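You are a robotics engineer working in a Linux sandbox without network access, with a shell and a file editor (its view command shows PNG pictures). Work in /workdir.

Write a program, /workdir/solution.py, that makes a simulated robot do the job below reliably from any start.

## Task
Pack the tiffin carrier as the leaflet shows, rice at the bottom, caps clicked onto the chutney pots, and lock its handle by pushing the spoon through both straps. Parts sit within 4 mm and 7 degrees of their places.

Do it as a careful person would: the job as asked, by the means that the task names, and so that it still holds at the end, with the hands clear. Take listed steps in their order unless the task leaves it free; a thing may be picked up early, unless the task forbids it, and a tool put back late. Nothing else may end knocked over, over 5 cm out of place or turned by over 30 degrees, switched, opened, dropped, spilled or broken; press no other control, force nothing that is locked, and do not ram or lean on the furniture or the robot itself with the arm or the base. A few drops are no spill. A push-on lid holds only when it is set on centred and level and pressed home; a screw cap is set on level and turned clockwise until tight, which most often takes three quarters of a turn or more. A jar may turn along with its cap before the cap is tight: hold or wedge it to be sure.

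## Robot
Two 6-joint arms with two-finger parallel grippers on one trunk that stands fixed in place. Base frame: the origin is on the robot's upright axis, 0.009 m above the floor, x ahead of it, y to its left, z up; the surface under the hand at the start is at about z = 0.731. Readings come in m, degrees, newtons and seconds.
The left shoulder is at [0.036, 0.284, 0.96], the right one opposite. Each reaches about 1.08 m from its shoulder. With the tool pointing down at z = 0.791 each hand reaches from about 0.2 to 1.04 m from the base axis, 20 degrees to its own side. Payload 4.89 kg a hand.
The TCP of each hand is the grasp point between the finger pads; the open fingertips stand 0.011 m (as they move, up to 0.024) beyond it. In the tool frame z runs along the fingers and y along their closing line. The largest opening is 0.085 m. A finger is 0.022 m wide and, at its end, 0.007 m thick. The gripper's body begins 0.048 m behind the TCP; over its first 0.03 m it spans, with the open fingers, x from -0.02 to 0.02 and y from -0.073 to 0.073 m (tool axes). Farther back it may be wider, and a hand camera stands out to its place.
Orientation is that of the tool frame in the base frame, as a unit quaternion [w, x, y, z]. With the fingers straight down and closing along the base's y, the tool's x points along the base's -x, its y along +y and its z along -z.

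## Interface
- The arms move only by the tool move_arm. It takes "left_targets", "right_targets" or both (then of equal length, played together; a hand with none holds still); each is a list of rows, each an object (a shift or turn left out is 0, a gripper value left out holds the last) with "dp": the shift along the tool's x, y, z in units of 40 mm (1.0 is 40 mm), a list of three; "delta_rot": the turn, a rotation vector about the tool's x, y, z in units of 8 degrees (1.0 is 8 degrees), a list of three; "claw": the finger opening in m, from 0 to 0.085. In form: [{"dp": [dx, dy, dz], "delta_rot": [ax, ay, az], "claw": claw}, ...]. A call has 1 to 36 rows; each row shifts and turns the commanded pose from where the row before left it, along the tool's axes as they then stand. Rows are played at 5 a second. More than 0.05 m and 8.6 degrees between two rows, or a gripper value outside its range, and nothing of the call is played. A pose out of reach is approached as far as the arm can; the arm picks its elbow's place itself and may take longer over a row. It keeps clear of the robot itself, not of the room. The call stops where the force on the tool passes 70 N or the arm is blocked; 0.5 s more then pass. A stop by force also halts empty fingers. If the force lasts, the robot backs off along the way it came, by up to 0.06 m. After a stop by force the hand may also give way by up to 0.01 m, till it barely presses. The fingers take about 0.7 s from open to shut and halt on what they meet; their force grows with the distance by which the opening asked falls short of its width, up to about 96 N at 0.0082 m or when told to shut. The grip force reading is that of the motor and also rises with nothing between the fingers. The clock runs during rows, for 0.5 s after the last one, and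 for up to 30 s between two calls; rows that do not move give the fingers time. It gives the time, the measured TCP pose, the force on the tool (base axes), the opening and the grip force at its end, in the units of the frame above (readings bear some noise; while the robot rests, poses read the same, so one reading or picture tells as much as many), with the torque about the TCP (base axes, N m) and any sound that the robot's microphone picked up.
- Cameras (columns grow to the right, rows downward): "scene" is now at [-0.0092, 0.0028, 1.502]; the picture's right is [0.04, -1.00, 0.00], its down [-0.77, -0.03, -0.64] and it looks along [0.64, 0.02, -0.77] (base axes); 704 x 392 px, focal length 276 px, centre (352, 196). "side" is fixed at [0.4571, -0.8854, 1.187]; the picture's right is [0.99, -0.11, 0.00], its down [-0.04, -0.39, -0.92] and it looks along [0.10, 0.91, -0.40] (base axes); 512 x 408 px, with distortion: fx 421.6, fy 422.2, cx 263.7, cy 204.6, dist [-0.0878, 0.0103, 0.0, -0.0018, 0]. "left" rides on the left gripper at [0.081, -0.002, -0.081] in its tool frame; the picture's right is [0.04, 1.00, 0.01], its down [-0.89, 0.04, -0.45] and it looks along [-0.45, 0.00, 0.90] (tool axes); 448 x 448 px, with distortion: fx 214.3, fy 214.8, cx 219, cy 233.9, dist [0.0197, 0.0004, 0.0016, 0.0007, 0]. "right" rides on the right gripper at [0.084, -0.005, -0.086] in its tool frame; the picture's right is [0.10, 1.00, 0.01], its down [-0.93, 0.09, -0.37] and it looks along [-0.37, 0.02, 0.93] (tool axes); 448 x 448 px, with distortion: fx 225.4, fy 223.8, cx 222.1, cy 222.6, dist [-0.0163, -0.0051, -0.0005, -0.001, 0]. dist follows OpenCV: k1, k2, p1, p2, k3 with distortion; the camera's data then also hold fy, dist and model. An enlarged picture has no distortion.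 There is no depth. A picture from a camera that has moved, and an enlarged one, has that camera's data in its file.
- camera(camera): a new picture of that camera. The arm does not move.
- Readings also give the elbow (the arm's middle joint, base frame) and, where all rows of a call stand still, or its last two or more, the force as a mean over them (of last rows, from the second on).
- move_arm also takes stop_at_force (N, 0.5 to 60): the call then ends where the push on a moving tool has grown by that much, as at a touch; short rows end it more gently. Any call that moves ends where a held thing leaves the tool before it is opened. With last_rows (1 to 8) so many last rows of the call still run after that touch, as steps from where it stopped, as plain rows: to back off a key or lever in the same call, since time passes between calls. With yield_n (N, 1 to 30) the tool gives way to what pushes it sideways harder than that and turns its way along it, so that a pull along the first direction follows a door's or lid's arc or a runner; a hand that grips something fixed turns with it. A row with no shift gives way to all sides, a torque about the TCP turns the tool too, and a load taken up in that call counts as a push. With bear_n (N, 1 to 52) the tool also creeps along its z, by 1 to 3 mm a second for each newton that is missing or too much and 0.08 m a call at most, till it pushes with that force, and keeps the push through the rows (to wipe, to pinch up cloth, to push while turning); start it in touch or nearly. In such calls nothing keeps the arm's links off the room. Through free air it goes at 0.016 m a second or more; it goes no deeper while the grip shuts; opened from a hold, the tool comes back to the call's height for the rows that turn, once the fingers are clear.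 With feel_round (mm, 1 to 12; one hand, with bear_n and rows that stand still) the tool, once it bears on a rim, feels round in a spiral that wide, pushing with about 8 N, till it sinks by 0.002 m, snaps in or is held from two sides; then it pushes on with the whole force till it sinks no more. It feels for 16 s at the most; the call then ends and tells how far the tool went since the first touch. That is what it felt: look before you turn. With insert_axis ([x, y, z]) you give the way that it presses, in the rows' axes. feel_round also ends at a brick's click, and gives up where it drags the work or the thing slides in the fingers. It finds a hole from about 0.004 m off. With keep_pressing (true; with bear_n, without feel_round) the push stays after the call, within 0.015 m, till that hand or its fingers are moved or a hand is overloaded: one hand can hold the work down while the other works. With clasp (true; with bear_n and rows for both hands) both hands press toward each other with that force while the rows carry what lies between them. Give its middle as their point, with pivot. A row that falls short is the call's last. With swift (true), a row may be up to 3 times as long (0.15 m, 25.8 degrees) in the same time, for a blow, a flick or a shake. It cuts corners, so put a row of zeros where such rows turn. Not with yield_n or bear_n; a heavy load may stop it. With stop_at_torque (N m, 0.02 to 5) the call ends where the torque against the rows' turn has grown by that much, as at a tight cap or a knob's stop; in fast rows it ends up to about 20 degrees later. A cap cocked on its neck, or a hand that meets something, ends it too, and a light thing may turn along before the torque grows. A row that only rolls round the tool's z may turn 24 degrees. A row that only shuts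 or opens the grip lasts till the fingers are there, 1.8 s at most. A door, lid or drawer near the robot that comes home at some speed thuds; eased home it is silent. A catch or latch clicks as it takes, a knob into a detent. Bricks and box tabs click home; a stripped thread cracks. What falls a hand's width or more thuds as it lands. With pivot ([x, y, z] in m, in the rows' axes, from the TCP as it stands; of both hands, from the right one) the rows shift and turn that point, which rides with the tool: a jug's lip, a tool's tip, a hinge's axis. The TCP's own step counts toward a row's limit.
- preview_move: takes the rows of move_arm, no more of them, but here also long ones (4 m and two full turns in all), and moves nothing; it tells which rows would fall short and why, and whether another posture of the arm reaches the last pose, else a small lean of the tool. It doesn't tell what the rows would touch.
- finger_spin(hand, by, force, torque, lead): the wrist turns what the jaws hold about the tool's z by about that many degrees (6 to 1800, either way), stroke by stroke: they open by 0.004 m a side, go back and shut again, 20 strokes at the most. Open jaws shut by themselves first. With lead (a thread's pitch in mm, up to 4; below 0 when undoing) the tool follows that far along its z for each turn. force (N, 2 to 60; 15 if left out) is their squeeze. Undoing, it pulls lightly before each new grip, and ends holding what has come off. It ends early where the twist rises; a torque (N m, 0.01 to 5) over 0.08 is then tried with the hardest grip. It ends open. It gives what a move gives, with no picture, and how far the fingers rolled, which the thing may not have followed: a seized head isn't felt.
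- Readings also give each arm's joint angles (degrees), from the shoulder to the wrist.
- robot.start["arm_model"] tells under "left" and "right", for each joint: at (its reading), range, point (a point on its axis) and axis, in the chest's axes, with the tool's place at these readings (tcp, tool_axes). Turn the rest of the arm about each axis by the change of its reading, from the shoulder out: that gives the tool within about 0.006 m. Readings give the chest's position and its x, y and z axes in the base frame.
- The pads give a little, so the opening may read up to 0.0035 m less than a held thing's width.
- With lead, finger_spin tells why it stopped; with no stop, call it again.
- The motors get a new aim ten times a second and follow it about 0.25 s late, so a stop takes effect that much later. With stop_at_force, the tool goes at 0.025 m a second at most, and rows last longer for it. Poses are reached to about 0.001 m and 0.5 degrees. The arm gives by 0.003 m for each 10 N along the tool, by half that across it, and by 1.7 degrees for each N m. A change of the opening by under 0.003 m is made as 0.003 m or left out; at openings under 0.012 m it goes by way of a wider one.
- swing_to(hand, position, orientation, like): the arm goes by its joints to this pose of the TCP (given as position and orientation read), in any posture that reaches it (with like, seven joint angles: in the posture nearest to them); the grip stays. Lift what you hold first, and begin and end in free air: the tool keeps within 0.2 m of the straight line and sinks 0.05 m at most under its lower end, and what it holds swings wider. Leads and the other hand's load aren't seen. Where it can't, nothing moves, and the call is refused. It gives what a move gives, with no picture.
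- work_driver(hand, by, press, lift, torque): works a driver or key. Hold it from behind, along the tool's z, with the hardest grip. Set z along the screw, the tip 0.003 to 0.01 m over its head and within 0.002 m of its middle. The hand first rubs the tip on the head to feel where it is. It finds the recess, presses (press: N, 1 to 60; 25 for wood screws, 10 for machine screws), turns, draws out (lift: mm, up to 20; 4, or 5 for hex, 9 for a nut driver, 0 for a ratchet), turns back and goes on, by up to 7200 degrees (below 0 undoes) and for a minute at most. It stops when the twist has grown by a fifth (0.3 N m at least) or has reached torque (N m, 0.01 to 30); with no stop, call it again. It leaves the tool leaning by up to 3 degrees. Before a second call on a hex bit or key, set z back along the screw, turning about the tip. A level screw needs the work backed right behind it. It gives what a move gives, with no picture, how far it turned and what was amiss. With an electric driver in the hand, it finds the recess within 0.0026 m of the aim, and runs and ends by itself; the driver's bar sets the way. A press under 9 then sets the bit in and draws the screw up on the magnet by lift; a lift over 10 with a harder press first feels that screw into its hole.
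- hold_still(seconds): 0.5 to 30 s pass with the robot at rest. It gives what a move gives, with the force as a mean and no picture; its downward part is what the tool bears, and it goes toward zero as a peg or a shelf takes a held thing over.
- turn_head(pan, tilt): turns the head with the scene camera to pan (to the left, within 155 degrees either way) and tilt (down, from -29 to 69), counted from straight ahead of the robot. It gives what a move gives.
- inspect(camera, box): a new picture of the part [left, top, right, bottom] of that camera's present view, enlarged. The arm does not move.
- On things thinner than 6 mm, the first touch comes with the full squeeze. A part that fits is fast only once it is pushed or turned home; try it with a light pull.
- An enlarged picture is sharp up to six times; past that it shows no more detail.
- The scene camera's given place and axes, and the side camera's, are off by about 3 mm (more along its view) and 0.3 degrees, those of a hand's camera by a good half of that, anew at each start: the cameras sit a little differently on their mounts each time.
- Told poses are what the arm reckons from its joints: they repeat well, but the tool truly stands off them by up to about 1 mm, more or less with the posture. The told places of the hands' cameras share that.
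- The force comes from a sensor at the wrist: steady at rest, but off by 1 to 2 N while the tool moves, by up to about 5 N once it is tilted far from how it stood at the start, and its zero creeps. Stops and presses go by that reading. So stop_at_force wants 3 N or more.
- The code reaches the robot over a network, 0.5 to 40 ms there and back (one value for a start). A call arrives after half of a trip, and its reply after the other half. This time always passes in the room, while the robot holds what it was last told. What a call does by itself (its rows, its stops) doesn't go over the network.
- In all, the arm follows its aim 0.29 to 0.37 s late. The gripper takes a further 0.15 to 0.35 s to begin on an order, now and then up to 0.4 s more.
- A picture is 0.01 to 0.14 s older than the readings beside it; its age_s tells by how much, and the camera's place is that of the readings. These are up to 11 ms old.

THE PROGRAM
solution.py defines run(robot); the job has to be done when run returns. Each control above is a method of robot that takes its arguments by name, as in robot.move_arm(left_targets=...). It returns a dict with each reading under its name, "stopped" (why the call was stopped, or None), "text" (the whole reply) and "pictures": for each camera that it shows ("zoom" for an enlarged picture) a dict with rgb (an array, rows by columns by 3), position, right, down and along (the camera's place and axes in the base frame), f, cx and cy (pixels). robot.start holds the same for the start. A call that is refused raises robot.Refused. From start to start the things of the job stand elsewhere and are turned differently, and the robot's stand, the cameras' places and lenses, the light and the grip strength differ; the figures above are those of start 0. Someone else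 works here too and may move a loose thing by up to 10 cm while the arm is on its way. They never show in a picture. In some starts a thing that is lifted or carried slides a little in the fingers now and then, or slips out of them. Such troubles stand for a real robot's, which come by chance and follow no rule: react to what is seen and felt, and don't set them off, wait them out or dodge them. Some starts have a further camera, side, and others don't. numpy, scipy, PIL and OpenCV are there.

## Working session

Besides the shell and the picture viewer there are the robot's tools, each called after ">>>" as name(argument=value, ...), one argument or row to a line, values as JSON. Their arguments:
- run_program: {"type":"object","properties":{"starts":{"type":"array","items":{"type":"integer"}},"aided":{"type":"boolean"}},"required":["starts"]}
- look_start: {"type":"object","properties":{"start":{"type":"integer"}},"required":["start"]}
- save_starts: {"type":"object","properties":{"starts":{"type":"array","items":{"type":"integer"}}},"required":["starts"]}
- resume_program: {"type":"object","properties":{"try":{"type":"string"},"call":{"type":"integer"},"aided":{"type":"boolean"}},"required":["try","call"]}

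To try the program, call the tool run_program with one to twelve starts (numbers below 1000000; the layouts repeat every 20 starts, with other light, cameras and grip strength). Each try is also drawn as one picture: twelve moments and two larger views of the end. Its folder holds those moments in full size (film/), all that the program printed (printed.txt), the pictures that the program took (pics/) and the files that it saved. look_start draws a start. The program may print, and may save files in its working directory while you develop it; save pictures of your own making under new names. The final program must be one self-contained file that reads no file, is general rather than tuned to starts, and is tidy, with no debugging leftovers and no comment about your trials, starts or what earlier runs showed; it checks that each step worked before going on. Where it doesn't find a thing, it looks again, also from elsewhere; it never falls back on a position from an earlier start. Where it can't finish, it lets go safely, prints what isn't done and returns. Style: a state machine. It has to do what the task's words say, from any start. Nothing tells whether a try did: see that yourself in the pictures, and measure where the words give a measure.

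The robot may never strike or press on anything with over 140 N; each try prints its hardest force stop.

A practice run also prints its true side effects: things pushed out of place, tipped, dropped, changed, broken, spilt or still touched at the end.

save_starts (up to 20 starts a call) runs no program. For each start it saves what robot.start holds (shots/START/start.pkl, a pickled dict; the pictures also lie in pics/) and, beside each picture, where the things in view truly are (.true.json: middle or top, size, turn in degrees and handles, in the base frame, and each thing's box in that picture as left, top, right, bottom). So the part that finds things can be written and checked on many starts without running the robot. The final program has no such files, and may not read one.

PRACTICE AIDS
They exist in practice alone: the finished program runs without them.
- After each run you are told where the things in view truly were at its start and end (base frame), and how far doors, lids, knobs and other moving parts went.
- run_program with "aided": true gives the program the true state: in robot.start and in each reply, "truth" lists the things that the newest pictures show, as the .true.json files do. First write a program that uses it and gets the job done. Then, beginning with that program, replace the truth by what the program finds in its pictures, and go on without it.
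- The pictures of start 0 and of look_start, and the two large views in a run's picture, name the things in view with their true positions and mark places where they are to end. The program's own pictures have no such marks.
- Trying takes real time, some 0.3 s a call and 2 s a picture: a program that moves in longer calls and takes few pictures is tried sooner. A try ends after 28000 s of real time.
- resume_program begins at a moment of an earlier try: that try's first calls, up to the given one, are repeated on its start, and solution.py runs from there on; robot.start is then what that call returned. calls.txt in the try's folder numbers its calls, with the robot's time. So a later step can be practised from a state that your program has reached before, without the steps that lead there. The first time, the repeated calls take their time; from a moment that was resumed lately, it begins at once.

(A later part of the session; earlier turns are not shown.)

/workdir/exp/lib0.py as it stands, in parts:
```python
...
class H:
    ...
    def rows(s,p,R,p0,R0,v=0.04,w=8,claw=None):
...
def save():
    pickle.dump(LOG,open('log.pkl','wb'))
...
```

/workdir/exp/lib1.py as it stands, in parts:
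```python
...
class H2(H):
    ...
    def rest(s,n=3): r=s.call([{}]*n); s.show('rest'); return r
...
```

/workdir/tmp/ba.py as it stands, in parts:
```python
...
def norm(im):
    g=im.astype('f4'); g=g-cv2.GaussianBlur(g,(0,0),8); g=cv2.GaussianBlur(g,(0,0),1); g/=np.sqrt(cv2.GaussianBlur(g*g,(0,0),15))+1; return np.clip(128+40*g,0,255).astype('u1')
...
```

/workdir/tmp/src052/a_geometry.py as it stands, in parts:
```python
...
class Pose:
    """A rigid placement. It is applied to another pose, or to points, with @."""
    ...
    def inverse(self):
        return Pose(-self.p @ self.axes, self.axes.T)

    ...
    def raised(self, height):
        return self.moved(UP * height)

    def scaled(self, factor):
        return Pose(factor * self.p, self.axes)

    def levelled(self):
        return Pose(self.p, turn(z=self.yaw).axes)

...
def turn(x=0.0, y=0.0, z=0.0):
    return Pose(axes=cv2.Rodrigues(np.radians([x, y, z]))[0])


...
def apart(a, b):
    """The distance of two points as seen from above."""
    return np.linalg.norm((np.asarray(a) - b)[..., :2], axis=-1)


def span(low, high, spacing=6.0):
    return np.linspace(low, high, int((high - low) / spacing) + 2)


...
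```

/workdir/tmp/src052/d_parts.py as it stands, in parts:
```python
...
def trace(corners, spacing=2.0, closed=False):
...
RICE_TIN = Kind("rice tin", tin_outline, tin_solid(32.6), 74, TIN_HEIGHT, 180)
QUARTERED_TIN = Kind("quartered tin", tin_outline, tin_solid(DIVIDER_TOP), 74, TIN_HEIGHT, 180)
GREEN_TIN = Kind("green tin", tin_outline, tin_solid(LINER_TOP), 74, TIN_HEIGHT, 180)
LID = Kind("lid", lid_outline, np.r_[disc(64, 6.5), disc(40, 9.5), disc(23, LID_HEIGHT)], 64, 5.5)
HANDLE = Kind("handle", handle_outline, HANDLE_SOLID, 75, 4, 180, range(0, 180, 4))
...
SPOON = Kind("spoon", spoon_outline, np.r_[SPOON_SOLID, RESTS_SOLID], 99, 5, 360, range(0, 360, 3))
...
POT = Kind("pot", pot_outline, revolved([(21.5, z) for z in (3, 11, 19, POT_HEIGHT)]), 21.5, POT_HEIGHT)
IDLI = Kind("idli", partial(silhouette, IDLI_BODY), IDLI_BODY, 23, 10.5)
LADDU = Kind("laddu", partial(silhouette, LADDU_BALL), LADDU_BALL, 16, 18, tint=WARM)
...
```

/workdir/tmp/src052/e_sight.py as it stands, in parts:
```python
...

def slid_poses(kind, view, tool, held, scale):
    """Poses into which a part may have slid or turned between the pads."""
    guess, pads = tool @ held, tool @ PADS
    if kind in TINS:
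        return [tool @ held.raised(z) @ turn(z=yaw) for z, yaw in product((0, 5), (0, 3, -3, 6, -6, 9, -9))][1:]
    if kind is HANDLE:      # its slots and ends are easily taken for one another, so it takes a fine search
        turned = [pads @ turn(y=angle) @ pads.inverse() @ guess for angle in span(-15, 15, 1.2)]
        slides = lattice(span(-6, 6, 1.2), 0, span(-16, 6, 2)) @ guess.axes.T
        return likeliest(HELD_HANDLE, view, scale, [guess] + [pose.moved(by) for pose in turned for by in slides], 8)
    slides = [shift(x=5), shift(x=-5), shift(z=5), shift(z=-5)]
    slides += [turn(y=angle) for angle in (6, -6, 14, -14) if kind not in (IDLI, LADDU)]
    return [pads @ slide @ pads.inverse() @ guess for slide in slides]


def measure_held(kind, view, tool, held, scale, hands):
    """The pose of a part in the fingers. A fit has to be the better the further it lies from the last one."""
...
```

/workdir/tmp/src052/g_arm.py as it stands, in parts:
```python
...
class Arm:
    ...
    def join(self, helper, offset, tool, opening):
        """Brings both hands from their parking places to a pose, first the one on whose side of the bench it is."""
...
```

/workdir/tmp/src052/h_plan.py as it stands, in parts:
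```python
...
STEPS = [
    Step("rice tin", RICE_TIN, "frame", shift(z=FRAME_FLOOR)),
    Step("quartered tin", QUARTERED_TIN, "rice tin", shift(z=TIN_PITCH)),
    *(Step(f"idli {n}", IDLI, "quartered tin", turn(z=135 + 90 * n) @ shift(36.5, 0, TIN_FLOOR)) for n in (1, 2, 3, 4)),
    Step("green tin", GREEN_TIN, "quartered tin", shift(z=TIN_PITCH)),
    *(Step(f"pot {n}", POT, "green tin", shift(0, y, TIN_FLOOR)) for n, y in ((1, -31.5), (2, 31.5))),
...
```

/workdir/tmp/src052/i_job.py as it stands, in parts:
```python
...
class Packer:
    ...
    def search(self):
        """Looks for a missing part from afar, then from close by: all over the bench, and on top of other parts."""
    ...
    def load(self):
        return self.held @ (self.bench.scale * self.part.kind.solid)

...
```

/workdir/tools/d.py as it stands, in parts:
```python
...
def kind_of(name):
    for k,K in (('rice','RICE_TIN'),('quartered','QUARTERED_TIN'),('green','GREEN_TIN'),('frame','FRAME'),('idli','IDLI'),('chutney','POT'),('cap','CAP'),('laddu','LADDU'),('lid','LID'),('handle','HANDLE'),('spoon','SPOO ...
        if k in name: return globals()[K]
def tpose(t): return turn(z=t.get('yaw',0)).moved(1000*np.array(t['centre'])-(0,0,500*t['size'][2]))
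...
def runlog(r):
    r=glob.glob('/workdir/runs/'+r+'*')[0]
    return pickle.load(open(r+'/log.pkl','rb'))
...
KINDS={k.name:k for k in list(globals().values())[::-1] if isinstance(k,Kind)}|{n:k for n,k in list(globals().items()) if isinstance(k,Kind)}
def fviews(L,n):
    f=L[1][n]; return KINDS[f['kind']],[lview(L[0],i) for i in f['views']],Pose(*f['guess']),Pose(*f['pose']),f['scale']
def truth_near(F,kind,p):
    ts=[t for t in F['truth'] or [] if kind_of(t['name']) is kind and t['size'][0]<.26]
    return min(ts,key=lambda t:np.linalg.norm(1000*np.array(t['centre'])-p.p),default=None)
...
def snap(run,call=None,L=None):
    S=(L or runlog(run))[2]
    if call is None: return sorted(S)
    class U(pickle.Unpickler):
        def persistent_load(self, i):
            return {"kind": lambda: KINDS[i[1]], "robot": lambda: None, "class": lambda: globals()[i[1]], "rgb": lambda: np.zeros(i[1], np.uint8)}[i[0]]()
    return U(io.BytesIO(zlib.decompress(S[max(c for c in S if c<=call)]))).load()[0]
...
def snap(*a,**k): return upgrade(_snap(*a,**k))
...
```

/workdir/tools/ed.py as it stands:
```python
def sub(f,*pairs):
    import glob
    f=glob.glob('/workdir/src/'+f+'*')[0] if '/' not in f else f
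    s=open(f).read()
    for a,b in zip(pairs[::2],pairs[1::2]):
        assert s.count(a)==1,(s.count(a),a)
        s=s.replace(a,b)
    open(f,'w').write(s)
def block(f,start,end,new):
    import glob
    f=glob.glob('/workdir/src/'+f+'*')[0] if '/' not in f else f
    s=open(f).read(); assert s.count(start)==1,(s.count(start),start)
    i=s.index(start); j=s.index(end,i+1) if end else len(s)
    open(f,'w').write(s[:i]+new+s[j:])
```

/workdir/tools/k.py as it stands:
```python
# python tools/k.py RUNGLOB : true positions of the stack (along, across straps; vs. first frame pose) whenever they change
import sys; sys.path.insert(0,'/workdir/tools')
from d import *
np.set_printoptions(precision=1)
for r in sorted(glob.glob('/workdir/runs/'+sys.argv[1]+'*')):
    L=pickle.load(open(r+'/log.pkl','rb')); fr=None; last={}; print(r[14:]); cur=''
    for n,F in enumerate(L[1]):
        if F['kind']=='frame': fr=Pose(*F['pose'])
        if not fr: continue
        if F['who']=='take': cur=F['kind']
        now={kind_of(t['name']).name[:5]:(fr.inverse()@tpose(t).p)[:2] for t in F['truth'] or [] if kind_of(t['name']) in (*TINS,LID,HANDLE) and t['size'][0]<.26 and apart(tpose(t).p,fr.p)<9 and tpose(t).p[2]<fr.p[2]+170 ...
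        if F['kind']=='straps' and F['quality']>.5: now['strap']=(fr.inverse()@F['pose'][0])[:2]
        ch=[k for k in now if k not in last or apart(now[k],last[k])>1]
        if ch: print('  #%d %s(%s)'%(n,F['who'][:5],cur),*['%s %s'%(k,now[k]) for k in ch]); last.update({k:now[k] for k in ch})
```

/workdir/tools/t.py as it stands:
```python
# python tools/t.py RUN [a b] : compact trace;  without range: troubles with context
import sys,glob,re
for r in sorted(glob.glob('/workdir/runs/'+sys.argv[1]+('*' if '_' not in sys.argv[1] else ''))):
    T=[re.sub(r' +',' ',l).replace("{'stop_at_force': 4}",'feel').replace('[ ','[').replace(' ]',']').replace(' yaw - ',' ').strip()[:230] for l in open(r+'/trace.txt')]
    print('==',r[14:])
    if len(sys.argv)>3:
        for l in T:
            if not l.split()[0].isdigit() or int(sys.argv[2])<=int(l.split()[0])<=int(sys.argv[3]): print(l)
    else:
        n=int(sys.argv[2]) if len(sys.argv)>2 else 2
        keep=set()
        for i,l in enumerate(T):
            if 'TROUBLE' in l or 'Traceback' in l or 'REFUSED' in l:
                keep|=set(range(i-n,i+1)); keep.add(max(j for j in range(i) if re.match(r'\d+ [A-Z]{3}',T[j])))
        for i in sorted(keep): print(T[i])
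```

```bash
cd /workdir && python tools/t.py 052_start167 436 458 | cut -c1-170;  python tools/t.py 052_start167 494 535 | grep -E "claw|feel|bear|TAKE"| cut -c1-170; echo; python tools/t.py 052_start164 680 741 | cut -c1-150; echo; python tools/t.py 052_start169 316 372 | cut -c1-150 | grep -vE " [lr] \["
```

```text
== 052_start167
437 #104 take cap q 0.98 [555.5 -378.5 747.5] d [-0.1 0.3 0.5] yaw 0.0 tilt 0.0 | err [-0.5 0.5 0.5] tilt* 0
438 r feel [554.8 -378.9 801.6] F [-0.3, -0.1, 1.1] w 62.6 g 0.0
439 r feel [554.9 -378.7 771.1] F [-0.2, 0.1, 1.0] w 62.6 g 0.1
440 r claw 53.4 [554.9 -378.7 771.1] F [-0.3, -0.1, 1.1] w 53.7 g 0.1
441 r claw 49.6 [554.9 -378.7 771.1] F [-0.1, -0.1, 1.4] w 52.0 g 4.9
442 r {'stop_at_force': 5} [554.9 -378.7 815.1] F [0.1, -0.5, 0.0] w 52.0 g 4.9
443 #105 measure_load cap q 0.99 [555.2 -378.7 791.5] d [0.2 0.2 0.] yaw 0.2 tilt 0.4 | err [0.2 0.3 0.5] tilt* 0
444 AIM cap 2
450 #106 measure_load cap q 0.83 [713.6 -66.3 961.4] d [-0.1 -0. -0.] yaw 47.9 tilt 0.5 | err [-0.3 0.6 0.4] tilt* 1
450 #107 remeasure pot q 0.93 [645.4 -25.5 847.4] d [-0.1 0.2 0.8] yaw 92.8 tilt 0.0 | err [-0.6 0.5 0.9] tilt* 0
450 cost 0.57 [645.4 -25.8 894.7] yaw 3 pitch 0.6 roll -0.0 way [0. 0. 32.] cpu 0.2
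450 PLACE cap 2
452 r feel [645.5 -25.7 928.] F [0.3, -0.1, 1.1] w 52.0 g 4.0
453 r feel [645.8 -26.2 926.1] F [-0.4, 0.2, 0.5] w 52.0 g 4.8
454 #108 measure_load cap q 0.95 [645.5 -26.2 902.4] d [-0.2 -0.1 -0.1] yaw 47.9 tilt 0.3 | err [-0.5 -0.1 0.4] tilt* 1
456 r feel [645.9 -26.1 887.2] F [-0.4, -0.4, 3.7] w 52.0 g 4.4
456 !! TROUBLE it finds nothing to rest on
456 RECOVER cap 2
457 #109 measure_load cap q 0.56 [647. -25.9 869.2] d [1.4 0.2 5.7] yaw 47.9 tilt 0.3 | err [2. 0.2 -0.8] tilt* 0
500 TAKE cap 2 left
504 l feel [513.5 146.5 803.] F [0.8, -0.5, -0.4] w 62.6 g 0.0
505 l feel [513.6 146.9 770.9] F [0.5, -0.5, -0.1] w 62.6 g 0.1
506 l claw 53.4 [513.6 146.9 770.8] F [0.6, -0.3, -0.3] w 53.7 g 0.0
507 l claw 49.6 [513.7 146.9 770.9] F [0.6, -0.5, -0.2] w 52.0 g 5.1
517 l feel [645.2 -27. 924.8] F [0.1, -0.7, -0.4] w 52.0 g 4.5
518 l feel [644.4 -26.1 926.7] F [0.5, -0.5, -0.6] w 52.0 g 3.9
521 l feel [644.6 -26.1 893.7] F [0.6, -0.6, -0.8] w 52.0 g 4.7 TOUCH
522 l claw 55.6 [644.6 -26.1 893.7] F [0.6, -0.8, -0.7] w 55.8 g 0.0
532 l {'bear_n': 20} [644.4 -26.9 906.2] F [-0.6, -0.9, 21.1] w 0.0 g 11.6
533 l {'bear_n': 35} [644.8 -26.9 904.9] F [-1.8, -0.2, 34.8] w 0.0 g 12.2 ['heard: snap']

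== 052_start164
680 r {'stop_at_force': 3} [674.4 -249.9 931.5] F [-0.1, -0.4, 1.0] w 29.7 g 21.8
681 #166 measure_spoon spoon q 0.62 [682.8 -157.6 912.7] d [-0. -0. -1.] yaw -95.3 tilt 0.8 | err [-0.2 0.4 -0.3] yaw -0.3 tilt* 1
681 rel tip [-56.9 1.2 2.8] neck [-213.9 0.6 5.]
682 r feel [675.5 -250.1 929.8] F [0.3, -0.4, 0.8] w 29.7 g 21.4
683 r {'stop_at_force': 3} [684.9 -131.6 928.5] F [0.2, -0.2, 0.8] w 29.7 g 21.5
684 #167 measure_spoon spoon q 0.48 [694. -39.1 912.] d [-0. -0. 0.8] yaw -95.7 tilt 0.3 | err [0. 0.9 1.] yaw 0.3 tilt* 1
684 rel tip [58.4 0.6 3.] neck [-98.6 1.2 3.8]
685 r feel [685.9 -131.6 929.4] F [0.2, -0.3, 0.7] w 29.7 g 21.3
686 r {'stop_at_force': 3} [687.5 -121.7 929.2] F [0.0, -0.4, 1.1] w 29.7 g 21.3 TOUCH
688 #168 measure_spoon spoon q 0.51 [695.6 -33.7 914.] d [-0. -0. 1.4] yaw -95.3 tilt 0.5 | err [0.6 0.3 3.] yaw -0.3 tilt* 1
688 rel tip [63.7 0.2 4.6] neck [-93.2 -0.3 6.]
689 r feel [687. -127.2 926.9] F [0.2, -0.2, 1.5] w 29.7 g 21.4
690 r {'stop_at_force': 3} [687.4 -121.7 926.9] F [0.1, -0.3, 1.4] w 29.7 g 22.0 TOUCH
692 #169 measure_spoon spoon q 0.47 [694.8 -33.7 913.9] d [-0. -0. 0.7] yaw -94.8 tilt 0.3 | err [-0.2 0.3 3.9] yaw 0.2 tilt* 0
692 rel tip [63.7 1.8 4.9] neck [-93.3 0. 5.7]
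693 r feel [686.2 -126.9 926.] F [-0.5, 0.1, 1.7] w 29.7 g 21.8
694 r {'stop_at_force': 3} [688.2 -108.8 925.8] F [0.0, -0.6, 1.4] w 29.7 g 21.7
695 r claw 39.5 [688.1 -108.8 925.8] F [0.2, -0.6, 1.2] w 40.0 g 0.1
697 CHECK spoon
701 #170 remeasure seated handle q 0.55 [698.3 5.1 908.3] d [-0.7 2.7 -0.] yaw 83.8 tilt 0.0
701 #171 check spoon q 0.72 [697.4 -16.5 911.1] d [1. -4.2 -1.6] yaw -95.8 tilt 0.0 | err [0.4 -0.5 1.1] yaw -0.8 tilt* 0
701 !! TROUBLE it doesn't sit right
701 RECOVER spoon
701 LOOK spoon right
705 #172 look spoon q 0.76 [697.6 -16.4 911.2] d [0.2 0.1 -1.5] yaw -95.8 tilt 0.0 | err [0.6 -0.4 1.2] yaw -0.8 tilt* 0
705 PLAN spoon
705 cost 0.32 [688.4 -107.4 927.7] yaw -96 pitch 52.0 roll 0.0 way [0. 0. 45.] cpu 0.1
705 TAKE spoon right
708 #173 take spoon q 0.54 [698.2 -16.8 911.7] d [0.7 -0.4 0.5] yaw -96.5 tilt 0.0 | err [1.2 -0.8 1.7] yaw -1.5 tilt* 0
709 r feel [687.7 -107.6 959.7] F [0.2, -0.1, 1.3] w 40.0 g 0.0
710 r feel [687.9 -107.9 928.8] F [-0.1, 0.0, 1.0] w 40.0 g 0.0
711 r claw 30.8 [688. -108. 927.8] F [0.0, -0.2, 1.1] w 30.8 g 0.1
712 r claw 0.5 [688. -108. 927.9] F [0.1, -0.3, 1.3] w 29.7 g 21.7
714 #174 measure_load spoon q 0.86 [680.1 -187. 912.] d [-0.8 0.6 -1.1] yaw -95.8 tilt 0.9 | err [1.1 0.1 1.] yaw 0.2 tilt* 0
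715 AIM spoon
720 #175 measure_load spoon q 0.86 [613.6 -65.3 1016.] d [0.4 0.3 -0.4] yaw -96.3 tilt 0.2 | err [0.6 0.7 1.] yaw -0.3 tilt* 0
720 #176 remeasure seated handle q 0.61 [698.7 4.2 908.3] d [0.4 -0.9 -0.] yaw 83.8 tilt 0.0
720 cost 0.15 [686.2 -105.5 928.6] yaw -97 pitch 53.0 roll 0.1 way [-18.4 -170.3 0.] cpu 0.3
720 THREAD spoon
722 r feel [669.6 -276.9 929.4] F [-0.3, 0.0, 1.1] w 29.7 g 21.8
723 #177 measure_spoon spoon q 0.54 [680.4 -184.7 910.6] d [-0. -0. -2.7] yaw -96.3 tilt 0.1 | err [1.4 0.3 -1.4] yaw -0.3 tilt* 0
723 rel tip [-85. -2.1 2.4] neck [-242. -1.9 2.1]
724 r feel [667.6 -276.9 931.8] F [0.1, 0.4, 0.4] w 29.7 g 22.4
726 r {'stop_at_force': 3} [670.4 -246.7 931.9] F [0.0, -0.1, 0.6] w 29.7 g 21.8
727 #178 measure_spoon spoon q 0.59 [681.1 -154.7 912.7] d [-0. -0.1 -0.4] yaw -96.3 tilt 0.6 | err [1.1 0.4 -1.3] yaw -0.3 tilt* 1
727 rel tip [-55.9 0.2 3.3] neck [-212.9 0.5 4.8]
728 r feel [671.4 -246.9 931.] F [0.1, 0.0, 0.4] w 29.7 g 21.3
729 r {'stop_at_force': 3} [682.4 -130.1 929.7] F [-0.1, -0.5, 1.0] w 29.7 g 21.8
730 #179 measure_spoon spoon q 0.46 [692.9 -37.8 912.1] d [-0. -0. 0.3] yaw -96.1 tilt 0.4 | err [0.9 0.2 0.1] yaw -0.1 tilt* 0
730 rel tip [57.9 1.4 2.9] neck [-99.1 1.2 4.1]
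731 r feel [684.2 -130.2 930.6] F [-0.2, 0.0, 0.8] w 29.7 g 22.0
733 r {'stop_at_force': 3} [686.9 -105.2 930.1] F [0.2, 0.1, 1.1] w 29.7 g 22.0
734 r claw 39.5 [686.9 -105.2 930.1] F [0.1, 0.3, 1.3] w 40.0 g 0.0
736 CHECK spoon
740 #180 remeasure seated handle q 0.60 [698.4 4.9 908.2] d [-0.3 0.7 -0.1] yaw 83.8 tilt 0.0
740 #181 check spoon q 0.67 [697.2 -13.1 912.6] d [0.7 -0.6 -0.1] yaw -96.5 tilt 0.0 | err [0.2 -0.1 2.6] yaw -0.5 tilt* 0
740 FINISH None

== 052_start169
317 l feel [738.9 -32.5 918.1] F [-0.6, -1.1, -2.7] w 4.3 g 27.2 TOUCH
318 l feel [738.8 -32.5 917.8] F [-0.4, -1.1, -3.0] w 4.3 g 27.0 TOUCH
320 #74 measure_load green tin q 0.50 [803.7 -37.3 858.1] d [-0.5 0.8 -1.6] yaw 84.9 tilt 0.7 | err [2. 0.5 8.1] yaw 0.9 tilt* 6
322 l feel [737.2 -32.7 914.5] F [0.4, -1.1, -1.6] w 4.0 g 27.2 TOUCH
323 l feel [737.2 -32.7 914.4] F [0.0, -1.0, -1.6] w 4.0 g 27.1 TOUCH
325 #75 measure_load green tin q 0.68 [801.1 -37.2 848.] d [-1.6 1.1 -8.2] yaw 84.9 tilt 1.9 | err [0.9 0.6 -1.] yaw 0.9 tilt* 4
327 l feel [737.6 -32.8 915.3] F [-2.7, 0.4, -2.5] w 4.3 g 27.6 TOUCH
328 l claw 13.7 [737.7 -32.8 915.4] F [-0.2, 0.3, 0.3] w 13.9 g 0.1
330 CHECK green tin
334 #76 check green tin q 0.85 [800.5 -38. 847.4] d [-2.9 0.6 1.2] yaw 84.3 tilt 1.9 | err [-0.6 -0.1 -0.6] yaw 0.3 tilt* 2
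334 !! TROUBLE it doesn't sit right
334 RECOVER green tin
334 LOOK green tin left
338 #77 look green tin q 0.77 [800.3 -37.9 847.4] d [-0.2 0.2 1.1] yaw 84.4 tilt 2.4 | err [-0.7 -0.1 -0.6] yaw 0.4 tilt* 2
338 #78 look handle q 0.62 [668.3 32.8 752.4] d [0.9 0.2 0.7] yaw 104.6 tilt 0.0 | err [0.3 0.8 1.9] yaw -0.4 tilt* 0
338 #79 look laddu q 0.62 [706.1 -124.6 751.9] d [0.9 0.2 0.2] yaw 0.0 tilt 0.0 | err [-0.9 0.4 0.9] tilt* 0
338 PLAN green tin
338 cost 0.25 [737.4 -32.1 906.4] yaw 84 pitch -0.4 roll 2.3 way [0. 0. 45.] cpu 0.5
338 TAKE green tin left
344 l claw 13.7 [737.6 -32.5 1028.4] F [0.1, -0.5, 0.3] w 13.9 g 0.0
344 r claw 13.7 [867. -50.4 1026.] F [-0.3, -1.4, -1.4] w 13.6 g 0.0
346 #80 take green tin q 0.80 [800.3 -38.1 848.4] d [-0. -0.2 1.] yaw 84.3 tilt 2.4 | err [-0.7 -0.4 0.4] yaw 0.3 tilt* 2
347 l feel [737.5 -31.6 939.2] F [-0.1, -0.1, 0.7] w 13.9 g 0.1
347 r feel [867.6 -50.1 935.] F [-0.5, -0.9, -0.9] w 13.6 g 0.0
348 l feel [737.2 -32.4 907.8] F [0.1, -0.3, 1.2] w 13.9 g 0.1
348 r feel [867.4 -50.2 903.4] F [-0.1, -1.1, -1.2] w 13.6 g 0.1
349 l claw 0.0 [737.6 -32.3 907.9] F [-0.4, 0.4, 3.2] w 4.0 g 27.5
349 r claw 0.0 [867.4 -50.2 903.3] F [-3.9, -2.1, -1.2] w 4.3 g 27.6
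350 l {'stop_at_force': 9} [738.1 -31.5 951.4] F [0.0, 0.6, 1.2] w 4.0 g 26.8
350 r {'stop_at_force': 9} [868. -50.1 947.2] F [-1.4, -2.9, -7.4] w 4.3 g 27.6
351 #81 measure_load green tin q 0.66 [801.3 -37. 891.6] d [0. 0.4 -0.6] yaw 84.5 tilt 2.2 | err [0.1 0.6 0.6] yaw 0.5 tilt* 2
352 AIM green tin
357 #82 measure_load green tin q 0.62 [862.6 3.1 1002.8] d [-0.1 -0.2 0.2] yaw 84.2 tilt 15.2 | err [-0.3 0.9 -0.1] yaw 1.2 tilt* 16
357 #83 remeasure quartered tin q 0.62 [803.8 -38.2 800.3] d [0.4 0.4 0.1] yaw 84.2 tilt 0.0 | err [-0.2 0.8 -0.7] yaw 0.2 tilt* 0
357 #84 remeasure straps q 0.38 [802.3 -41. 751.8] d [0.1 0.2 0.] yaw 84.4 tilt 0.0
357 cost 0.12 [738.7 -31.8 903.6] yaw 85 pitch 0.3 roll 0.0 way [-1.6 -3. 97.9] cpu 0.3
357 PLACE green tin
359 l feel [737.2 -34.1 1001.7] F [0.1, 1.5, 1.3] w 4.0 g 26.7
359 r feel [867.2 -53. 1003.5] F [-0.3, -2.5, -6.0] w 4.3 g 27.8
360 l feel [737.5 -35.1 1001.4] F [-0.5, 1.4, 0.7] w 4.0 g 26.4
360 r feel [867.5 -53.6 1002.1] F [0.3, -2.2, -5.5] w 4.3 g 27.3
361 #85 measure_load green tin q 0.68 [802.5 -41.1 944.1] d [-0.1 0.3 0.1] yaw 84.4 tilt 0.2 | err [-0.5 0.8 0.1] yaw 0.4 tilt* 0
363 l feel [738.2 -33.7 951.8] F [-0.2, 1.4, 1.7] w 4.0 g 27.0
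363 r feel [868.3 -51.7 952.3] F [-1.2, -1.7, -5.2] w 4.3 g 27.7
364 l feel [738.9 -32.1 904.4] F [-0.2, 0.5, 1.5] w 4.0 g 27.0 TOUCH
364 r feel [869. -50.1 904.5] F [-1.5, -2.7, -5.1] w 4.3 g 27.6 TOUCH
365 l claw 13.7 [739. -32.1 904.4] F [-0.2, 0.0, 0.7] w 13.9 g 0.0
365 r claw 13.7 [869.1 -49.9 904.5] F [-0.4, -1.3, -0.9] w 13.9 g 0.0
370 CHECK green tin
```

```bash
cd /workdir && python tools/t.py 052_start164 640 680 | grep "#" | cut -c1-150; echo; python tools/t.py 052_start169 296 319 | cut -c1-150; grep -h -A6 "AIM spoon" runs/049_*/trace.txt runs/05[12]_*/trace.txt | grep "seated handle" | sed -E 's/.* q ([0-9.]+) .* d (\[[^]]*\]).*/\1\2/' | tr '\n' ' '
```

```text
641 #156 measure_load handle q 0.90 [635. -44.6 958.5] d [0.3 -0.2 0.] yaw 84.3 tilt 0.3 | err [0.2 -0.6 0.] yaw -0.7 tilt* 1
641 #157 remeasure straps q 0.74 [698.8 2.6 753.7] d [-0.1 -0.6 0.] yaw 84.6 tilt 0.0
645 #158 measure_load handle q 0.89 [699.1 2.7 939.5] d [-0.3 0.4 0.3] yaw 84.8 tilt 0.2 | err [0. -0.2 0.] yaw -0.2 tilt* 1
654 #159 check handle q 0.66 [699.2 3.6 908.4] d [0.4 1. -0.] yaw 84.9 tilt 0.0 | err [0.2 -0.4 0.9] yaw -0.1 tilt* 0
658 #160 look spoon q 0.84 [506. 26.3 763.] d [-0.3 -0.3 -1.2] yaw -90.9 tilt 0.0 | err [0. 0.3 -1.] yaw 0.1 tilt* 0
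661 #161 take spoon q 0.93 [506.2 25.8 764.] d [0.2 -0.5 1.] yaw -90.8 tilt 0.0 | err [0.2 -0.2 0.] yaw 0.2 tilt* 0
667 #162 measure_load spoon q 0.88 [506.1 27.6 807.8] d [0.6 0.9 -0.1] yaw -90.9 tilt 0.2 | err [1.1 0.7 0.8] yaw 0.1 tilt* 0
674 #163 measure_load spoon q 0.88 [618. -69.2 1014.9] d [-0.2 0.1 -1.] yaw -95.1 tilt 0.9 | err [0. 0.8 0.9] yaw -0.1 tilt* 1
674 #164 remeasure seated handle q 0.56 [699. 2.5 908.4] d [-0.2 -1.1 -0.1] yaw 84.5 tilt 0.0
677 #165 measure_spoon spoon q 0.56 [682. -186.7 911.7] d [0. 0. -1.3] yaw -95.7 tilt 0.3 | err [0. 0.3 -0.3] yaw -0.7 tilt* 0

== 052_start169
296 l feel [821.7 224.9 807.8] F [-0.2, 0.1, 0.2] w 13.6 g 0.1
297 l claw 0.0 [821.7 224.9 807.9] F [0.0, -0.3, 0.0] w 4.0 g 26.8
298 l {'stop_at_force': 9} [821.3 224.9 853.] F [-0.1, -0.2, -4.6] w 4.0 g 26.4
299 #68 measure_load green tin q 0.77 [829.7 159.2 793.] d [-0.6 -0.6 -3.] yaw 7.6 tilt 1.1 | err [-0.1 -0.4 -2.] yaw 0.6 tilt* 1
300 AIM green tin
305 #69 measure_load green tin q 0.50 [953. 6.7 1002.9] d [0.4 -0.7 0.] yaw 77.8 tilt 15.3 | err [1.9 0.2 18.] yaw -6.2 tilt* 5
305 #70 remeasure quartered tin q 0.59 [803.4 -38.6 800.3] d [-0.1 -0.2 0.3] yaw 84.8 tilt 0.0 | err [-0.6 0.4 -0.7] yaw -0.2 tilt* 0
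305 #71 remeasure straps q 0.58 [802.2 -41.2 751.8] d [-0.3 -0.2 0.] yaw 84.2 tilt 0.0
305 cost 0.09 [738.4 -33. 907.3] yaw 85 pitch -0.7 roll 0.7 way [-1.2 -2.6 98.] cpu 0.3
305 PLACE green tin
307 l feel [737.3 -35.9 1005.3] F [-0.4, -0.4, -4.2] w 5.6 g 28.9
308 l feel [737.4 -35.9 1005.3] F [-0.4, -0.4, -4.3] w 5.6 g 29.2
309 #72 measure_load green tin q 0.49 [802.5 -42.8 943.8] d [0. -1.3 -0.5] yaw 84.0 tilt 0.2 | err [5.4 -1.8 15.8] yaw -0.0 tilt* 13
312 l feel [737.5 -33.2 916.] F [0.2, -0.9, -2.4] w 4.3 g 27.5 TOUCH
313 l feel [737.4 -33.2 915.8] F [-0.3, -1.1, -2.2] w 4.3 g 27.2 TOUCH
315 #73 measure_load green tin q 0.56 [804.6 -38.1 853.] d [0.5 0.2 -4.8] yaw 85.1 tilt 0.9 | err [2.3 -0.2 3.] yaw 1.1 tilt* 5
317 l feel [738.9 -32.5 918.1] F [-0.6, -1.1, -2.7] w 4.3 g 27.2 TOUCH
318 l feel [738.8 -32.5 917.8] F [-0.4, -1.1, -3.0] w 4.3 g 27.0 TOUCH
0.69[ 0.1 -0.2 -0. ] 0.53[-0.7 -0.6 -0. ] 0.54[ 0.7 -0.6  0. ] 0.63[-0.  -0.9 -0. ] 0.59[ 1.1 -0.1 -0. ] 0.62[-0.7 -0.2 -0. ] 0.61[0.4 0.3 0. ] 0.65[-0.4 -1.5 -0.1] 0.64[ 0.2 -2.  -0.1] 0.70[-0.3  1.  -0. ] 0.64[ 0.3 -0.2 -0.1] 0.62[-0.   0.  -0.1] 0.64[-0.1  1.8 -0.1] 0.69[-0.  -0.3  0. ] 0.72[ 0.8 -1.   0. ] 0.51[ 0.4 -1.5 -0. ] 0.57[ 0.6 -0.5 -0. ] 0.65[-0.   0.3  0.1] 0.68[ 0.   0.1 -0. ] 0.56[-0.2 -1.1 -0.1] 0.61[ 0.4 -0.9 -0. ] 0.68[-0.1 -0.4  0. ] 0.66[ 0.7 -0.1  0.1] 0.69[ 0.2 -0.4 -0. ] 0.67[-0.  -0.4 -0. ] 0.55[-0.1 -1.6 -0.1] 
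```

```bash
cd /workdir && cat > tmp/z4.py <<'E'
import sys; sys.path.insert(0,'/workdir/tools')
from d import *
import re
for r in sorted(glob.glob('/workdir/runs/049_*')+glob.glob('/workdir/runs/05[12]_*')):
    T=open(r+'/trace.txt').read().split('\n'); o=[]
    for i,l in enumerate(T):
        if re.search('TAKE \w+ tin',l):
            seg=[]
            for m in T[i+1:]:
                if 'CHECK' in m or 'TROUBLE' in m: break
                seg.append(m)
            c=[m for m in seg if 'claw 0.0' in m]
            if len(c)==1:
                w=[m for m in seg if "force': 9" in m][0]
                o.append('%s %s g%s W%s sag %s'%(l.split()[2],re.search(r'\[[^]]*\]',c[0])[0],c[0].split(' g ')[1].strip(),re.search(r'F \[.*, (.*)\]',w)[1],[m.split('tilt* ')[1] for m in seg if 'measure_load' in m and 'tilt*' in m]))
    if o: print(r[14:],*o)
E
python tmp/z4.py 2>/dev/null
```

```text
049_start143 quartered [581.9 261.9 805.6] g62.8 W-0.9 sag ['0', '0', '2']
049_start149 quartered [ 589.9 -296.6  807.7] g63.1 W-0.1 sag [] quartered [ 587.4 -306.2  807.5] g63.1 W-3.9 sag ['1', '1', '1'] green [821.5 224.3 807.4] g63.3 W-4.1 sag ['0', '15', '0']
052_start169 quartered [ 590.5 -295.7  806.8] g27.0 W-4.3 sag ['1', '1', '1'] green [821.7 224.9 807.9] g26.8 W-4.6 sag ['1', '5', '13', '5', '6', '4']
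```

```bash
cd /workdir && cat > tmp/p.py <<'E'
import sys; sys.path.insert(0,'tools')
from ed import *
sub('e_','''def slid_poses(kind, view, tool, held, scale):''','''def slid_poses(kind, view, tool, held, scale, hands):''',
'''        return [tool @ held.raised(z) @ turn(z=yaw) for z, yaw in product((0, 5), (0, 3, -3, 6, -6, 9, -9))][1:]
''','''        slid = [tool @ held.raised(z) @ turn(z=yaw) for z, yaw in product((0, 5), (0, 3, -3, 6, -6, 9, -9))]
        sagged = [pads @ turn(x=angle) @ pads.inverse() @ guess for angle in span(-18, 18, 4) if hands == 1]
        return slid[1:] + sagged
''','slid_poses(kind, view, tool, held, scale)\n','slid_poses(kind, view, tool, held, scale, hands)\n')
E
cat > tmp/z5.py <<'E'
import sys; sys.path.insert(0,'/workdir/tools')
from d import *
from multiprocessing import Pool
def one(r):
    L=runlog(r); out=[]; held=None; lastn=-9
    for n,F in enumerate(L[1]):
        if F['who']=='take': held=None
        if r=='052_start169' and not 67<n<76: continue
        if F['who']=='measure_load' and ' tin' in F['kind']:
            k,vs,g,p,s=fviews(L,n); t=truth_near(F,k,p); tool=Pose(*F['views'][0][2])
            if not t: continue
            held=held or tool.inverse()@g
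            f=measure_held(k,vs[0],tool,held,s,1)
            if f.quality>.58: held=tool.inverse()@f.pose
            c=1000*np.array(t['centre']); e=lambda q:np.linalg.norm(q@(0,0,500*t['size'][2])-c)
            if e(p)<40: out.append((e(p),e(f.pose),F['quality'],f.quality))
    return r,np.array(out).reshape(-1,4)
R=Pool(2).map(one,[r[14:] for r in sorted(glob.glob('/workdir/runs/032_*')+glob.glob('/workdir/runs/028_*')+glob.glob('/workdir/runs/052_start169'))])
A=np.vstack([a for r,a in R]); print(len(A)); print(np.percentile(A,[0,5,50,90,100],axis=0).round(2))
for r,a in R:
    if len(a) and a[:,:2].max()>4: print(r,' '.join('%.0f>%.0f(%.2f)'%(x[0],x[1],x[3]) for x in a if max(x[:2])>3))
E
python tmp/z5.py; python tmp/p.py; python tmp/z5.py
```

```text
218
[[ 0.08  0.16  0.23  0.32]
 [ 0.34  0.38  0.66  0.58]
 [ 1.    1.    0.8   0.81]
 [ 2.22  2.19  0.86  0.86]
 [38.58 38.97  0.91  0.92]]
032_start42 28>28(0.32) 39>39(0.33)
032_start62 2>3(0.56) 2>7(0.52) 2>5(0.54) 2>6(0.58)
052_start169 18>18(0.52) 17>17(0.48) 4>7(0.50) 8>8(0.50)
218
[[ 0.08  0.16  0.23  0.38]
 [ 0.34  0.37  0.66  0.71]
 [ 1.    0.95  0.8   0.81]
 [ 2.22  1.96  0.86  0.86]
 [38.58 48.1   0.91  0.92]]
032_start42 28>6(0.44) 39>48(0.38)
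052_start169 18>1(0.68) 17>1(0.71) 4>1(0.71) 8>1(0.68)
```

```bash
cd /workdir && cat > tools/e.py <<'E'
# python tools/e.py RUN.. : final true offsets of each part from its seat (aided runs)
import sys; sys.path.insert(0,'/workdir/tools')
from d import *
allv={}
for r in sorted(sum((glob.glob('/workdir/runs/'+a+'*') for a in sys.argv[1:]),[])):
    L=pickle.load(open(r+'/log.pkl','rb')); s=L[1][-1]['scale']; o={}
    for F in L[1]:
        if F['who']!='check': continue
        T=[(kind_of(t['name']),tpose(t)) for t in F['truth'] or [] if t['size'][0]<.26]
        one=lambda k:next((p for kk,p in T if kk is k),None)
        for k,b in ((QUARTERED_TIN,RICE_TIN),(GREEN_TIN,RICE_TIN),(LID,RICE_TIN),(IDLI,QUARTERED_TIN),(POT,GREEN_TIN),(LADDU,GREEN_TIN),(HANDLE,RICE_TIN),(SPOON,HANDLE)):
            B=one(b)
            if not B: continue
            seats=[(B@turn(z=y)@st.seat.scaled(s)).p for st in STEPS if st.kind is k for y in (0,180)]
            e=[min(apart(p.p,q) for q in seats) for kk,p in T if kk is k]
            e=[x for x in e if x<15]
            if len(e)==len(seats)//2: o[k.name]=e
    print(r[14:],' '.join('%s %s'%(k[:4],'/'.join('%.1f'%x for x in v)) for k,v in o.items()))
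    for k,v in o.items(): allv.setdefault(k,[]).extend(v)
for k,v in allv.items(): print(k,len(v),np.percentile(v,[50,90,97,100]).round(1))
E
python tools/e.py 049 051 052; grep -h "check idli" runs/049_*/trace.txt runs/05[12]_*/trace.txt | sed -E 's/.* d \[([^]]*)\].*err \[([^]]*)\].*/\1 \2/' | python -c "
import sys,numpy as np
A=np.array([list(map(float,l.split())) for l in sys.stdin]); print(len(A)); print(np.percentile(np.c_[np.hypot(A[:,0],A[:,1]),np.hypot(A[:,3],A[:,4])],[50,90,97,100],axis=0).round(1))"
```

```text
049_start104 quar 1.4 idli 2.8/1.4/1.4/0.9 gree 1.4 pot 0.8/1.3 ladd 1.6/1.1 lid 1.0 hand 1.0 spoo 1.6
049_start120 quar 1.0 idli 1.3/1.7/0.6/3.5 gree 1.0 pot 1.2/0.9 ladd 1.8/1.6 lid 2.2 hand 2.0 spoo 1.6
049_start140 quar 2.0 idli 1.8/1.9/1.0/1.8 gree 2.2 pot 1.6/0.9 ladd 1.8/1.4 lid 1.4 hand 1.0 spoo 1.1
049_start141 quar 1.4 idli 2.8/1.0/2.2/1.0 gree 1.0 pot 1.3/0.9 ladd 0.6/1.8 lid 1.0 hand 1.0 spoo 0.4
049_start142 quar 0.0 idli 2.6/0.4/2.5/1.4 gree 1.0 pot 1.7/1.3 ladd 0.7/2.2 lid 1.4 hand 2.2 spoo 4.0
049_start143 quar 1.4 idli 1.2/2.6/0.6/2.5 gree 1.0 pot 1.1/1.3 ladd 1.1/1.2 lid 1.0 hand 2.0 spoo 1.5
049_start144 quar 1.4 idli 2.9/3.1/1.9/1.6 gree 1.0 pot 2.0/1.2 ladd 1.5/0.6 lid 1.0 hand 1.4 spoo 0.7
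049_start145 quar 0.0 idli 2.6/1.4/0.8/0.5 gree 1.4 pot 1.2/1.8 ladd 0.8/2.6 lid 0.0 hand 0.0 spoo 0.7
049_start146 quar 2.0 idli 2.1/3.2/1.3/1.3 gree 0.0 pot 0.4/0.4 ladd 1.0/1.0 lid 1.4 hand 2.0 spoo 0.6
049_start147 quar 0.0 idli 3.3/2.4/1.1/3.3 gree 1.0 pot 1.4/0.9 ladd 1.8/0.7 lid 1.0 hand 0.0 spoo 1.4
049_start148 quar 1.0 idli 1.0/2.6/2.1/2.9 gree 0.0 pot 1.3/0.7 ladd 3.0/1.8 lid 1.0 hand 1.4 spoo 2.2
049_start149 quar 0.0 idli 2.1/1.5/2.9/1.4 gree 1.0 pot 1.6/0.7 ladd 1.3/0.9 lid 1.0 hand 2.0 spoo 4.1
051_start160 quar 1.0 idli 1.3/1.7/2.6/2.7 gree 1.0 pot 1.5/1.6 ladd 1.3/1.0 lid 2.2 hand 1.0 spoo 0.3
051_start161 quar 1.4 idli 3.0/2.1/2.4/1.1 gree 1.4 pot 2.2/1.2 ladd 0.9/2.7 lid 0.0 hand 2.0 spoo 1.6
052_start140 quar 1.0 idli 1.1/1.1/2.2/2.4 gree 3.2 pot 1.3/1.7 ladd 0.6/0.6 lid 3.6 hand 0.0 spoo 1.9
052_start142 quar 1.0 idli 2.5/3.7/2.5/0.4 gree 1.0 pot 0.5/1.7 ladd 2.5/1.1 lid 0.0 hand 1.0 spoo 1.4
052_start162 quar 1.4 idli 2.7/4.6/1.9/1.8 gree 2.2 pot 0.8/0.8 ladd 1.2/1.7 lid 3.2 hand 1.0 spoo 1.5
052_start163 quar 0.0 idli 1.3/2.3/3.2/0.6 gree 1.0 pot 0.9/1.3 ladd 1.9/0.9 lid 2.0 hand 1.4 spoo 0.5
052_start164 quar 1.4 idli 1.4/1.9/1.9/1.5 gree 1.4 pot 0.5/0.9 ladd 0.3/1.5 lid 1.4 hand 1.0 spoo 1.0
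052_start165 quar 1.0 idli 1.2/0.8/0.9/1.3 gree 1.0 pot 0.9/1.2 ladd 1.5/0.6 lid 2.2 hand 0.0 spoo 2.2
052_start166 quar 1.4 idli 1.6/0.6/1.6/1.5 gree 2.2 pot 1.3/1.4 ladd 0.4/1.3 lid 2.2 hand 2.0 spoo 1.6
052_start167 quar 1.0 idli 1.0/1.9/2.2/2.0 gree 2.2 pot 1.4/1.2 ladd 0.9/0.6 lid 1.0 hand 1.0 spoo 2.0
052_start168 quar 1.4 idli 0.7/1.7/1.2/1.7 gree 1.4 pot 1.0/1.6 ladd 2.5/2.9 lid 2.2 hand 1.0 spoo 1.8
052_start169 quar 2.2 idli 1.4/0.6/2.9/2.8 gree 2.2 pot 1.6/0.7 ladd 0.3/1.1 lid 2.8 hand 0.0 spoo 2.1
quartered tin 24 [1.2 1.8 2.1 2.2]
idli 96 [1.7 2.9 3.3 4.6]
green tin 24 [1.  2.2 2.5 3.2]
pot 48 [1.2 1.7 1.9 2.2]
laddu 48 [1.2 2.5 2.8 3. ]
lid 24 [1.4 2.7 3.3 3.6]
handle 24 [1.  2.  2.1 2.2]
spoon 24 [1.5 2.2 4.  4.1]
96
[[1.8 0.7]
 [2.5 1.2]
 [2.9 1.5]
 [4.3 2.1]]
```

```bash
cd /workdir && cat > tmp/z6.py <<'E'
import sys; sys.path.insert(0,'/workdir/tools')
from d import *
K=KINDS[sys.argv[1]]; rows=[]
for r in sorted(sum((glob.glob('/workdir/runs/'+a+'*') for a in sys.argv[2:]),[])):
    L=pickle.load(open(r+'/log.pkl','rb')); s=L[1][-1]['scale']
    for n,F in enumerate(L[1]):
        if F['who']!='check' or F['kind']!=K.name: continue
        M=[G for G in L[1][:n] if G['who']=='measure_load'][-1]
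        P=snap(None,M['views'][0][0],L); v=P.visit; seat=P.seat
        t=truth_near(F,K,seat); t0=truth_near(M,K,Pose(*M['pose']))
        if not t or not t0: continue
        e=tpose(t).p-seat.p; ax=(v.goal@turn(y=180)).levelled().axes
        tool=Pose(*M['views'][0][2]); mid=v.goal@(tool.inverse()@(1000*np.array(t0['centre'])))-seat.p
        lean=(v.rest.axes[:,2]@ax)[0]
        rows.append(np.r_[(e@seat.axes)[:2],(e@ax)[:2],(mid@ax)[:2],np.degrees(np.arcsin(lean)),np.degrees(np.arcsin(v.goal.axes[2,0])),v.rest.p[2]-seat.p[2],P.arm.side])
A=np.array(rows); np.save('/workdir/tmp/idli.npy',A)
print('rad tan | tool x y | before release x y | lean pitch height side')
print(len(A),A.mean(0),A.std(0))
for lo,hi in ((-30,-5),(-5,5),(5,30)):
    B=A[(A[:,6]>lo)&(A[:,6]<hi)]
    if len(B): print(len(B),B.mean(0),B.std(0),'release shift',(B[:,2:4]-B[:,4:6]).mean(0),(B[:,2:4]-B[:,4:6]).std(0))
print(A[np.hypot(A[:,0],A[:,1])>2.9].round(1))
E
python tmp/z6.py idli 034 049 051 052
```

```text
rad tan | tool x y | before release x y | lean pitch height side
144 [ 0.1  -0.11 -0.42  0.02  0.64 -0.07  3.    4.18 12.28  0.71] [ 1.57  1.22  1.51  1.23  1.48  0.54 10.91 14.88  0.91  0.71]
46 [ -0.57   0.03  -0.57   0.03  -1.09  -0.1  -12.   -13.57  12.5    0.83] [1.77 0.91 1.77 0.91 0.48 0.51 0.   4.01 0.45 0.56] release shift [0.52 0.13] [1.75 1.01]
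16 [ 0.13 -0.96  0.2  -0.37 -0.24 -0.16 -0.    5.49 10.15  1.  ] [ 0.73  1.97  0.71  2.16  0.58  0.5   0.   21.38  0.36  0.  ] release shift [ 0.44 -0.2 ] [0.72 2.08]
82 [ 0.47 -0.01 -0.47  0.09  1.78 -0.04 12.   13.89 12.58  0.59] [1.44 1.11 1.43 1.11 0.73 0.56 0.   4.4  0.55 0.81] release shift [-2.24  0.13] [1.5  1.15]
[[  0.6  -3.4  -0.6   3.4  -0.9   0.5  -0.   22.1  10.    1. ]
 [  0.3  -2.9  -0.3   2.9  -1.    0.1   0.   22.1  10.8   1. ]
 [  1.7  -2.4   1.7  -2.4  -1.7   0.  -12.  -23.8  11.6   1. ]
 [ -2.8   1.2  -2.8   1.2  -0.7   0.2 -12.  -11.6  12.8  -1. ]
 [ -3.    0.3  -3.    0.3  -0.7  -1.2 -12.  -11.8  12.4   1. ]
 [  0.9  -2.9   0.9  -2.9  -0.1  -0.7   0.  -22.1   9.8   1. ]
 [ -2.8   1.2   2.3  -1.9   1.9   0.4  12.   11.9  13.2   1. ]
 [ -2.5  -1.7  -2.5  -1.7  -1.6  -0.2 -12.  -12.3  12.4   1. ]
 [  1.5  -3.2  -1.5   3.2   0.3   0.5  12.   23.6  12.3   1. ]
 [  2.7   1.7   2.7   1.7  -2.   -0.2 -12.  -23.9  11.4   1. ]
 [ -2.9  -0.5   2.9   0.5   1.   -0.   12.   12.   12.1   1. ]
 [  0.4  -3.    0.4  -3.   -0.2  -0.1  -0.  -22.3  10.9   1. ]
 [  1.6  -3.6   1.6  -3.6  -0.5  -0.2  -0.  -22.2  10.1   1. ]
 [  0.4   3.2  -0.4  -3.2   0.2  -0.1  -0.   21.9  10.3   1. ]
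 [ -3.    0.6   3.   -0.6   1.5  -0.5  12.   11.9  13.2  -1. ]]
```

View /workdir/start0/pics/000_scene.png

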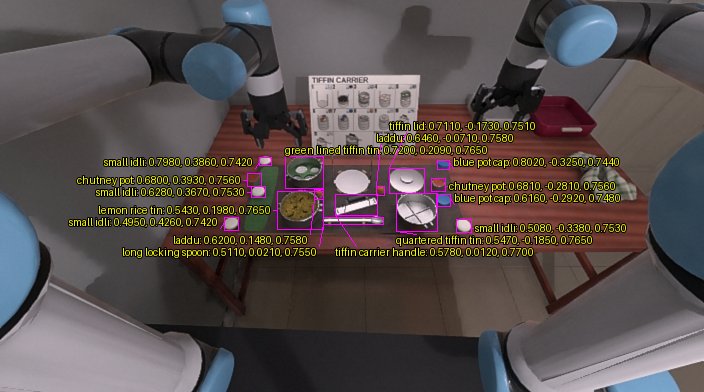

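```bash
cd /workdir && ls start0 start0/pics; python tools/k.py 052_start140 | cut -c1-120; python tools/k.py 052_start162 | cut -c1-120
```

```text
start0:
pics

start0/pics:
000_left.json
000_left.png
000_right.json
000_right.png
000_scene.json
000_scene.png
000_side.json
000_side.png
052_start140
  #10 check(rice tin) rice  [1.3 0.3]
  #17 remea(quartered tin) strap [-0.9 -0.1]
  #19 check(quartered tin) quart [-0.7  0.4]
  #26 remea(idli) strap [ 1.2 -0.1]
  #29 remea(idli) strap [-0.1 -0.5]
  #36 remea(idli) strap [0.8 0.1]
  #38 remea(idli) quart [-0.7 -1.6]
  #46 remea(idli) strap [ 0.5 -0.9]
  #56 remea(idli) strap [ 1.8 -0.8]
  #59 remea(idli) strap [ 0.  -0.5]
  #69 check(green tin) rice  [ 1.3 -0.7] green [-0.7 -1.6]
  #90 remea(pot) strap [ 0.6 -1.7]
  #101 remea(cap) quart [-0.7 -0.6] green [-1.7  0.4]
  #112 remea(cap) quart [ 0.3 -1.7] green [-1.7 -0.6]
  #121 remea(laddu) strap [-0.1 -0.8]
  #124 remea(laddu) strap [ 0.7 -1.6]
  #143 check(lid) lid [-1.7  0.4]
  #151 check(handle) handl [ 1.3 -1.7]
  #159 measu(spoon) rice  [ 1.3 -1.7]
052_start162
  #10 check(rice tin) rice  [-0.4 -0.1]
  #18 remea(quartered tin) strap [-0.2 -0.1]
  #20 check(quartered tin) quart [-1.4 -0.1]
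  #27 remea(idli) strap [ 0.9 -0.1]
  #40 remea(idli) quart [-1.3 -1.1]
  #41 remea(idli) strap [-0.  -0.7]
  #74 remea(green tin) strap [-1.1  0.1]
  #76 check(green tin) green [-2.3 -1.2]
  #126 remea(laddu) strap [ 0.5 -0.7]
  #148 remea(lid) strap [-0.7 -0.4]
  #150 check(lid) lid [-3.3 -1.2]
  #156 remea(handle) strap [0.1 0.7]
  #158 check(handle) handl [-1.4 -0.1]
```

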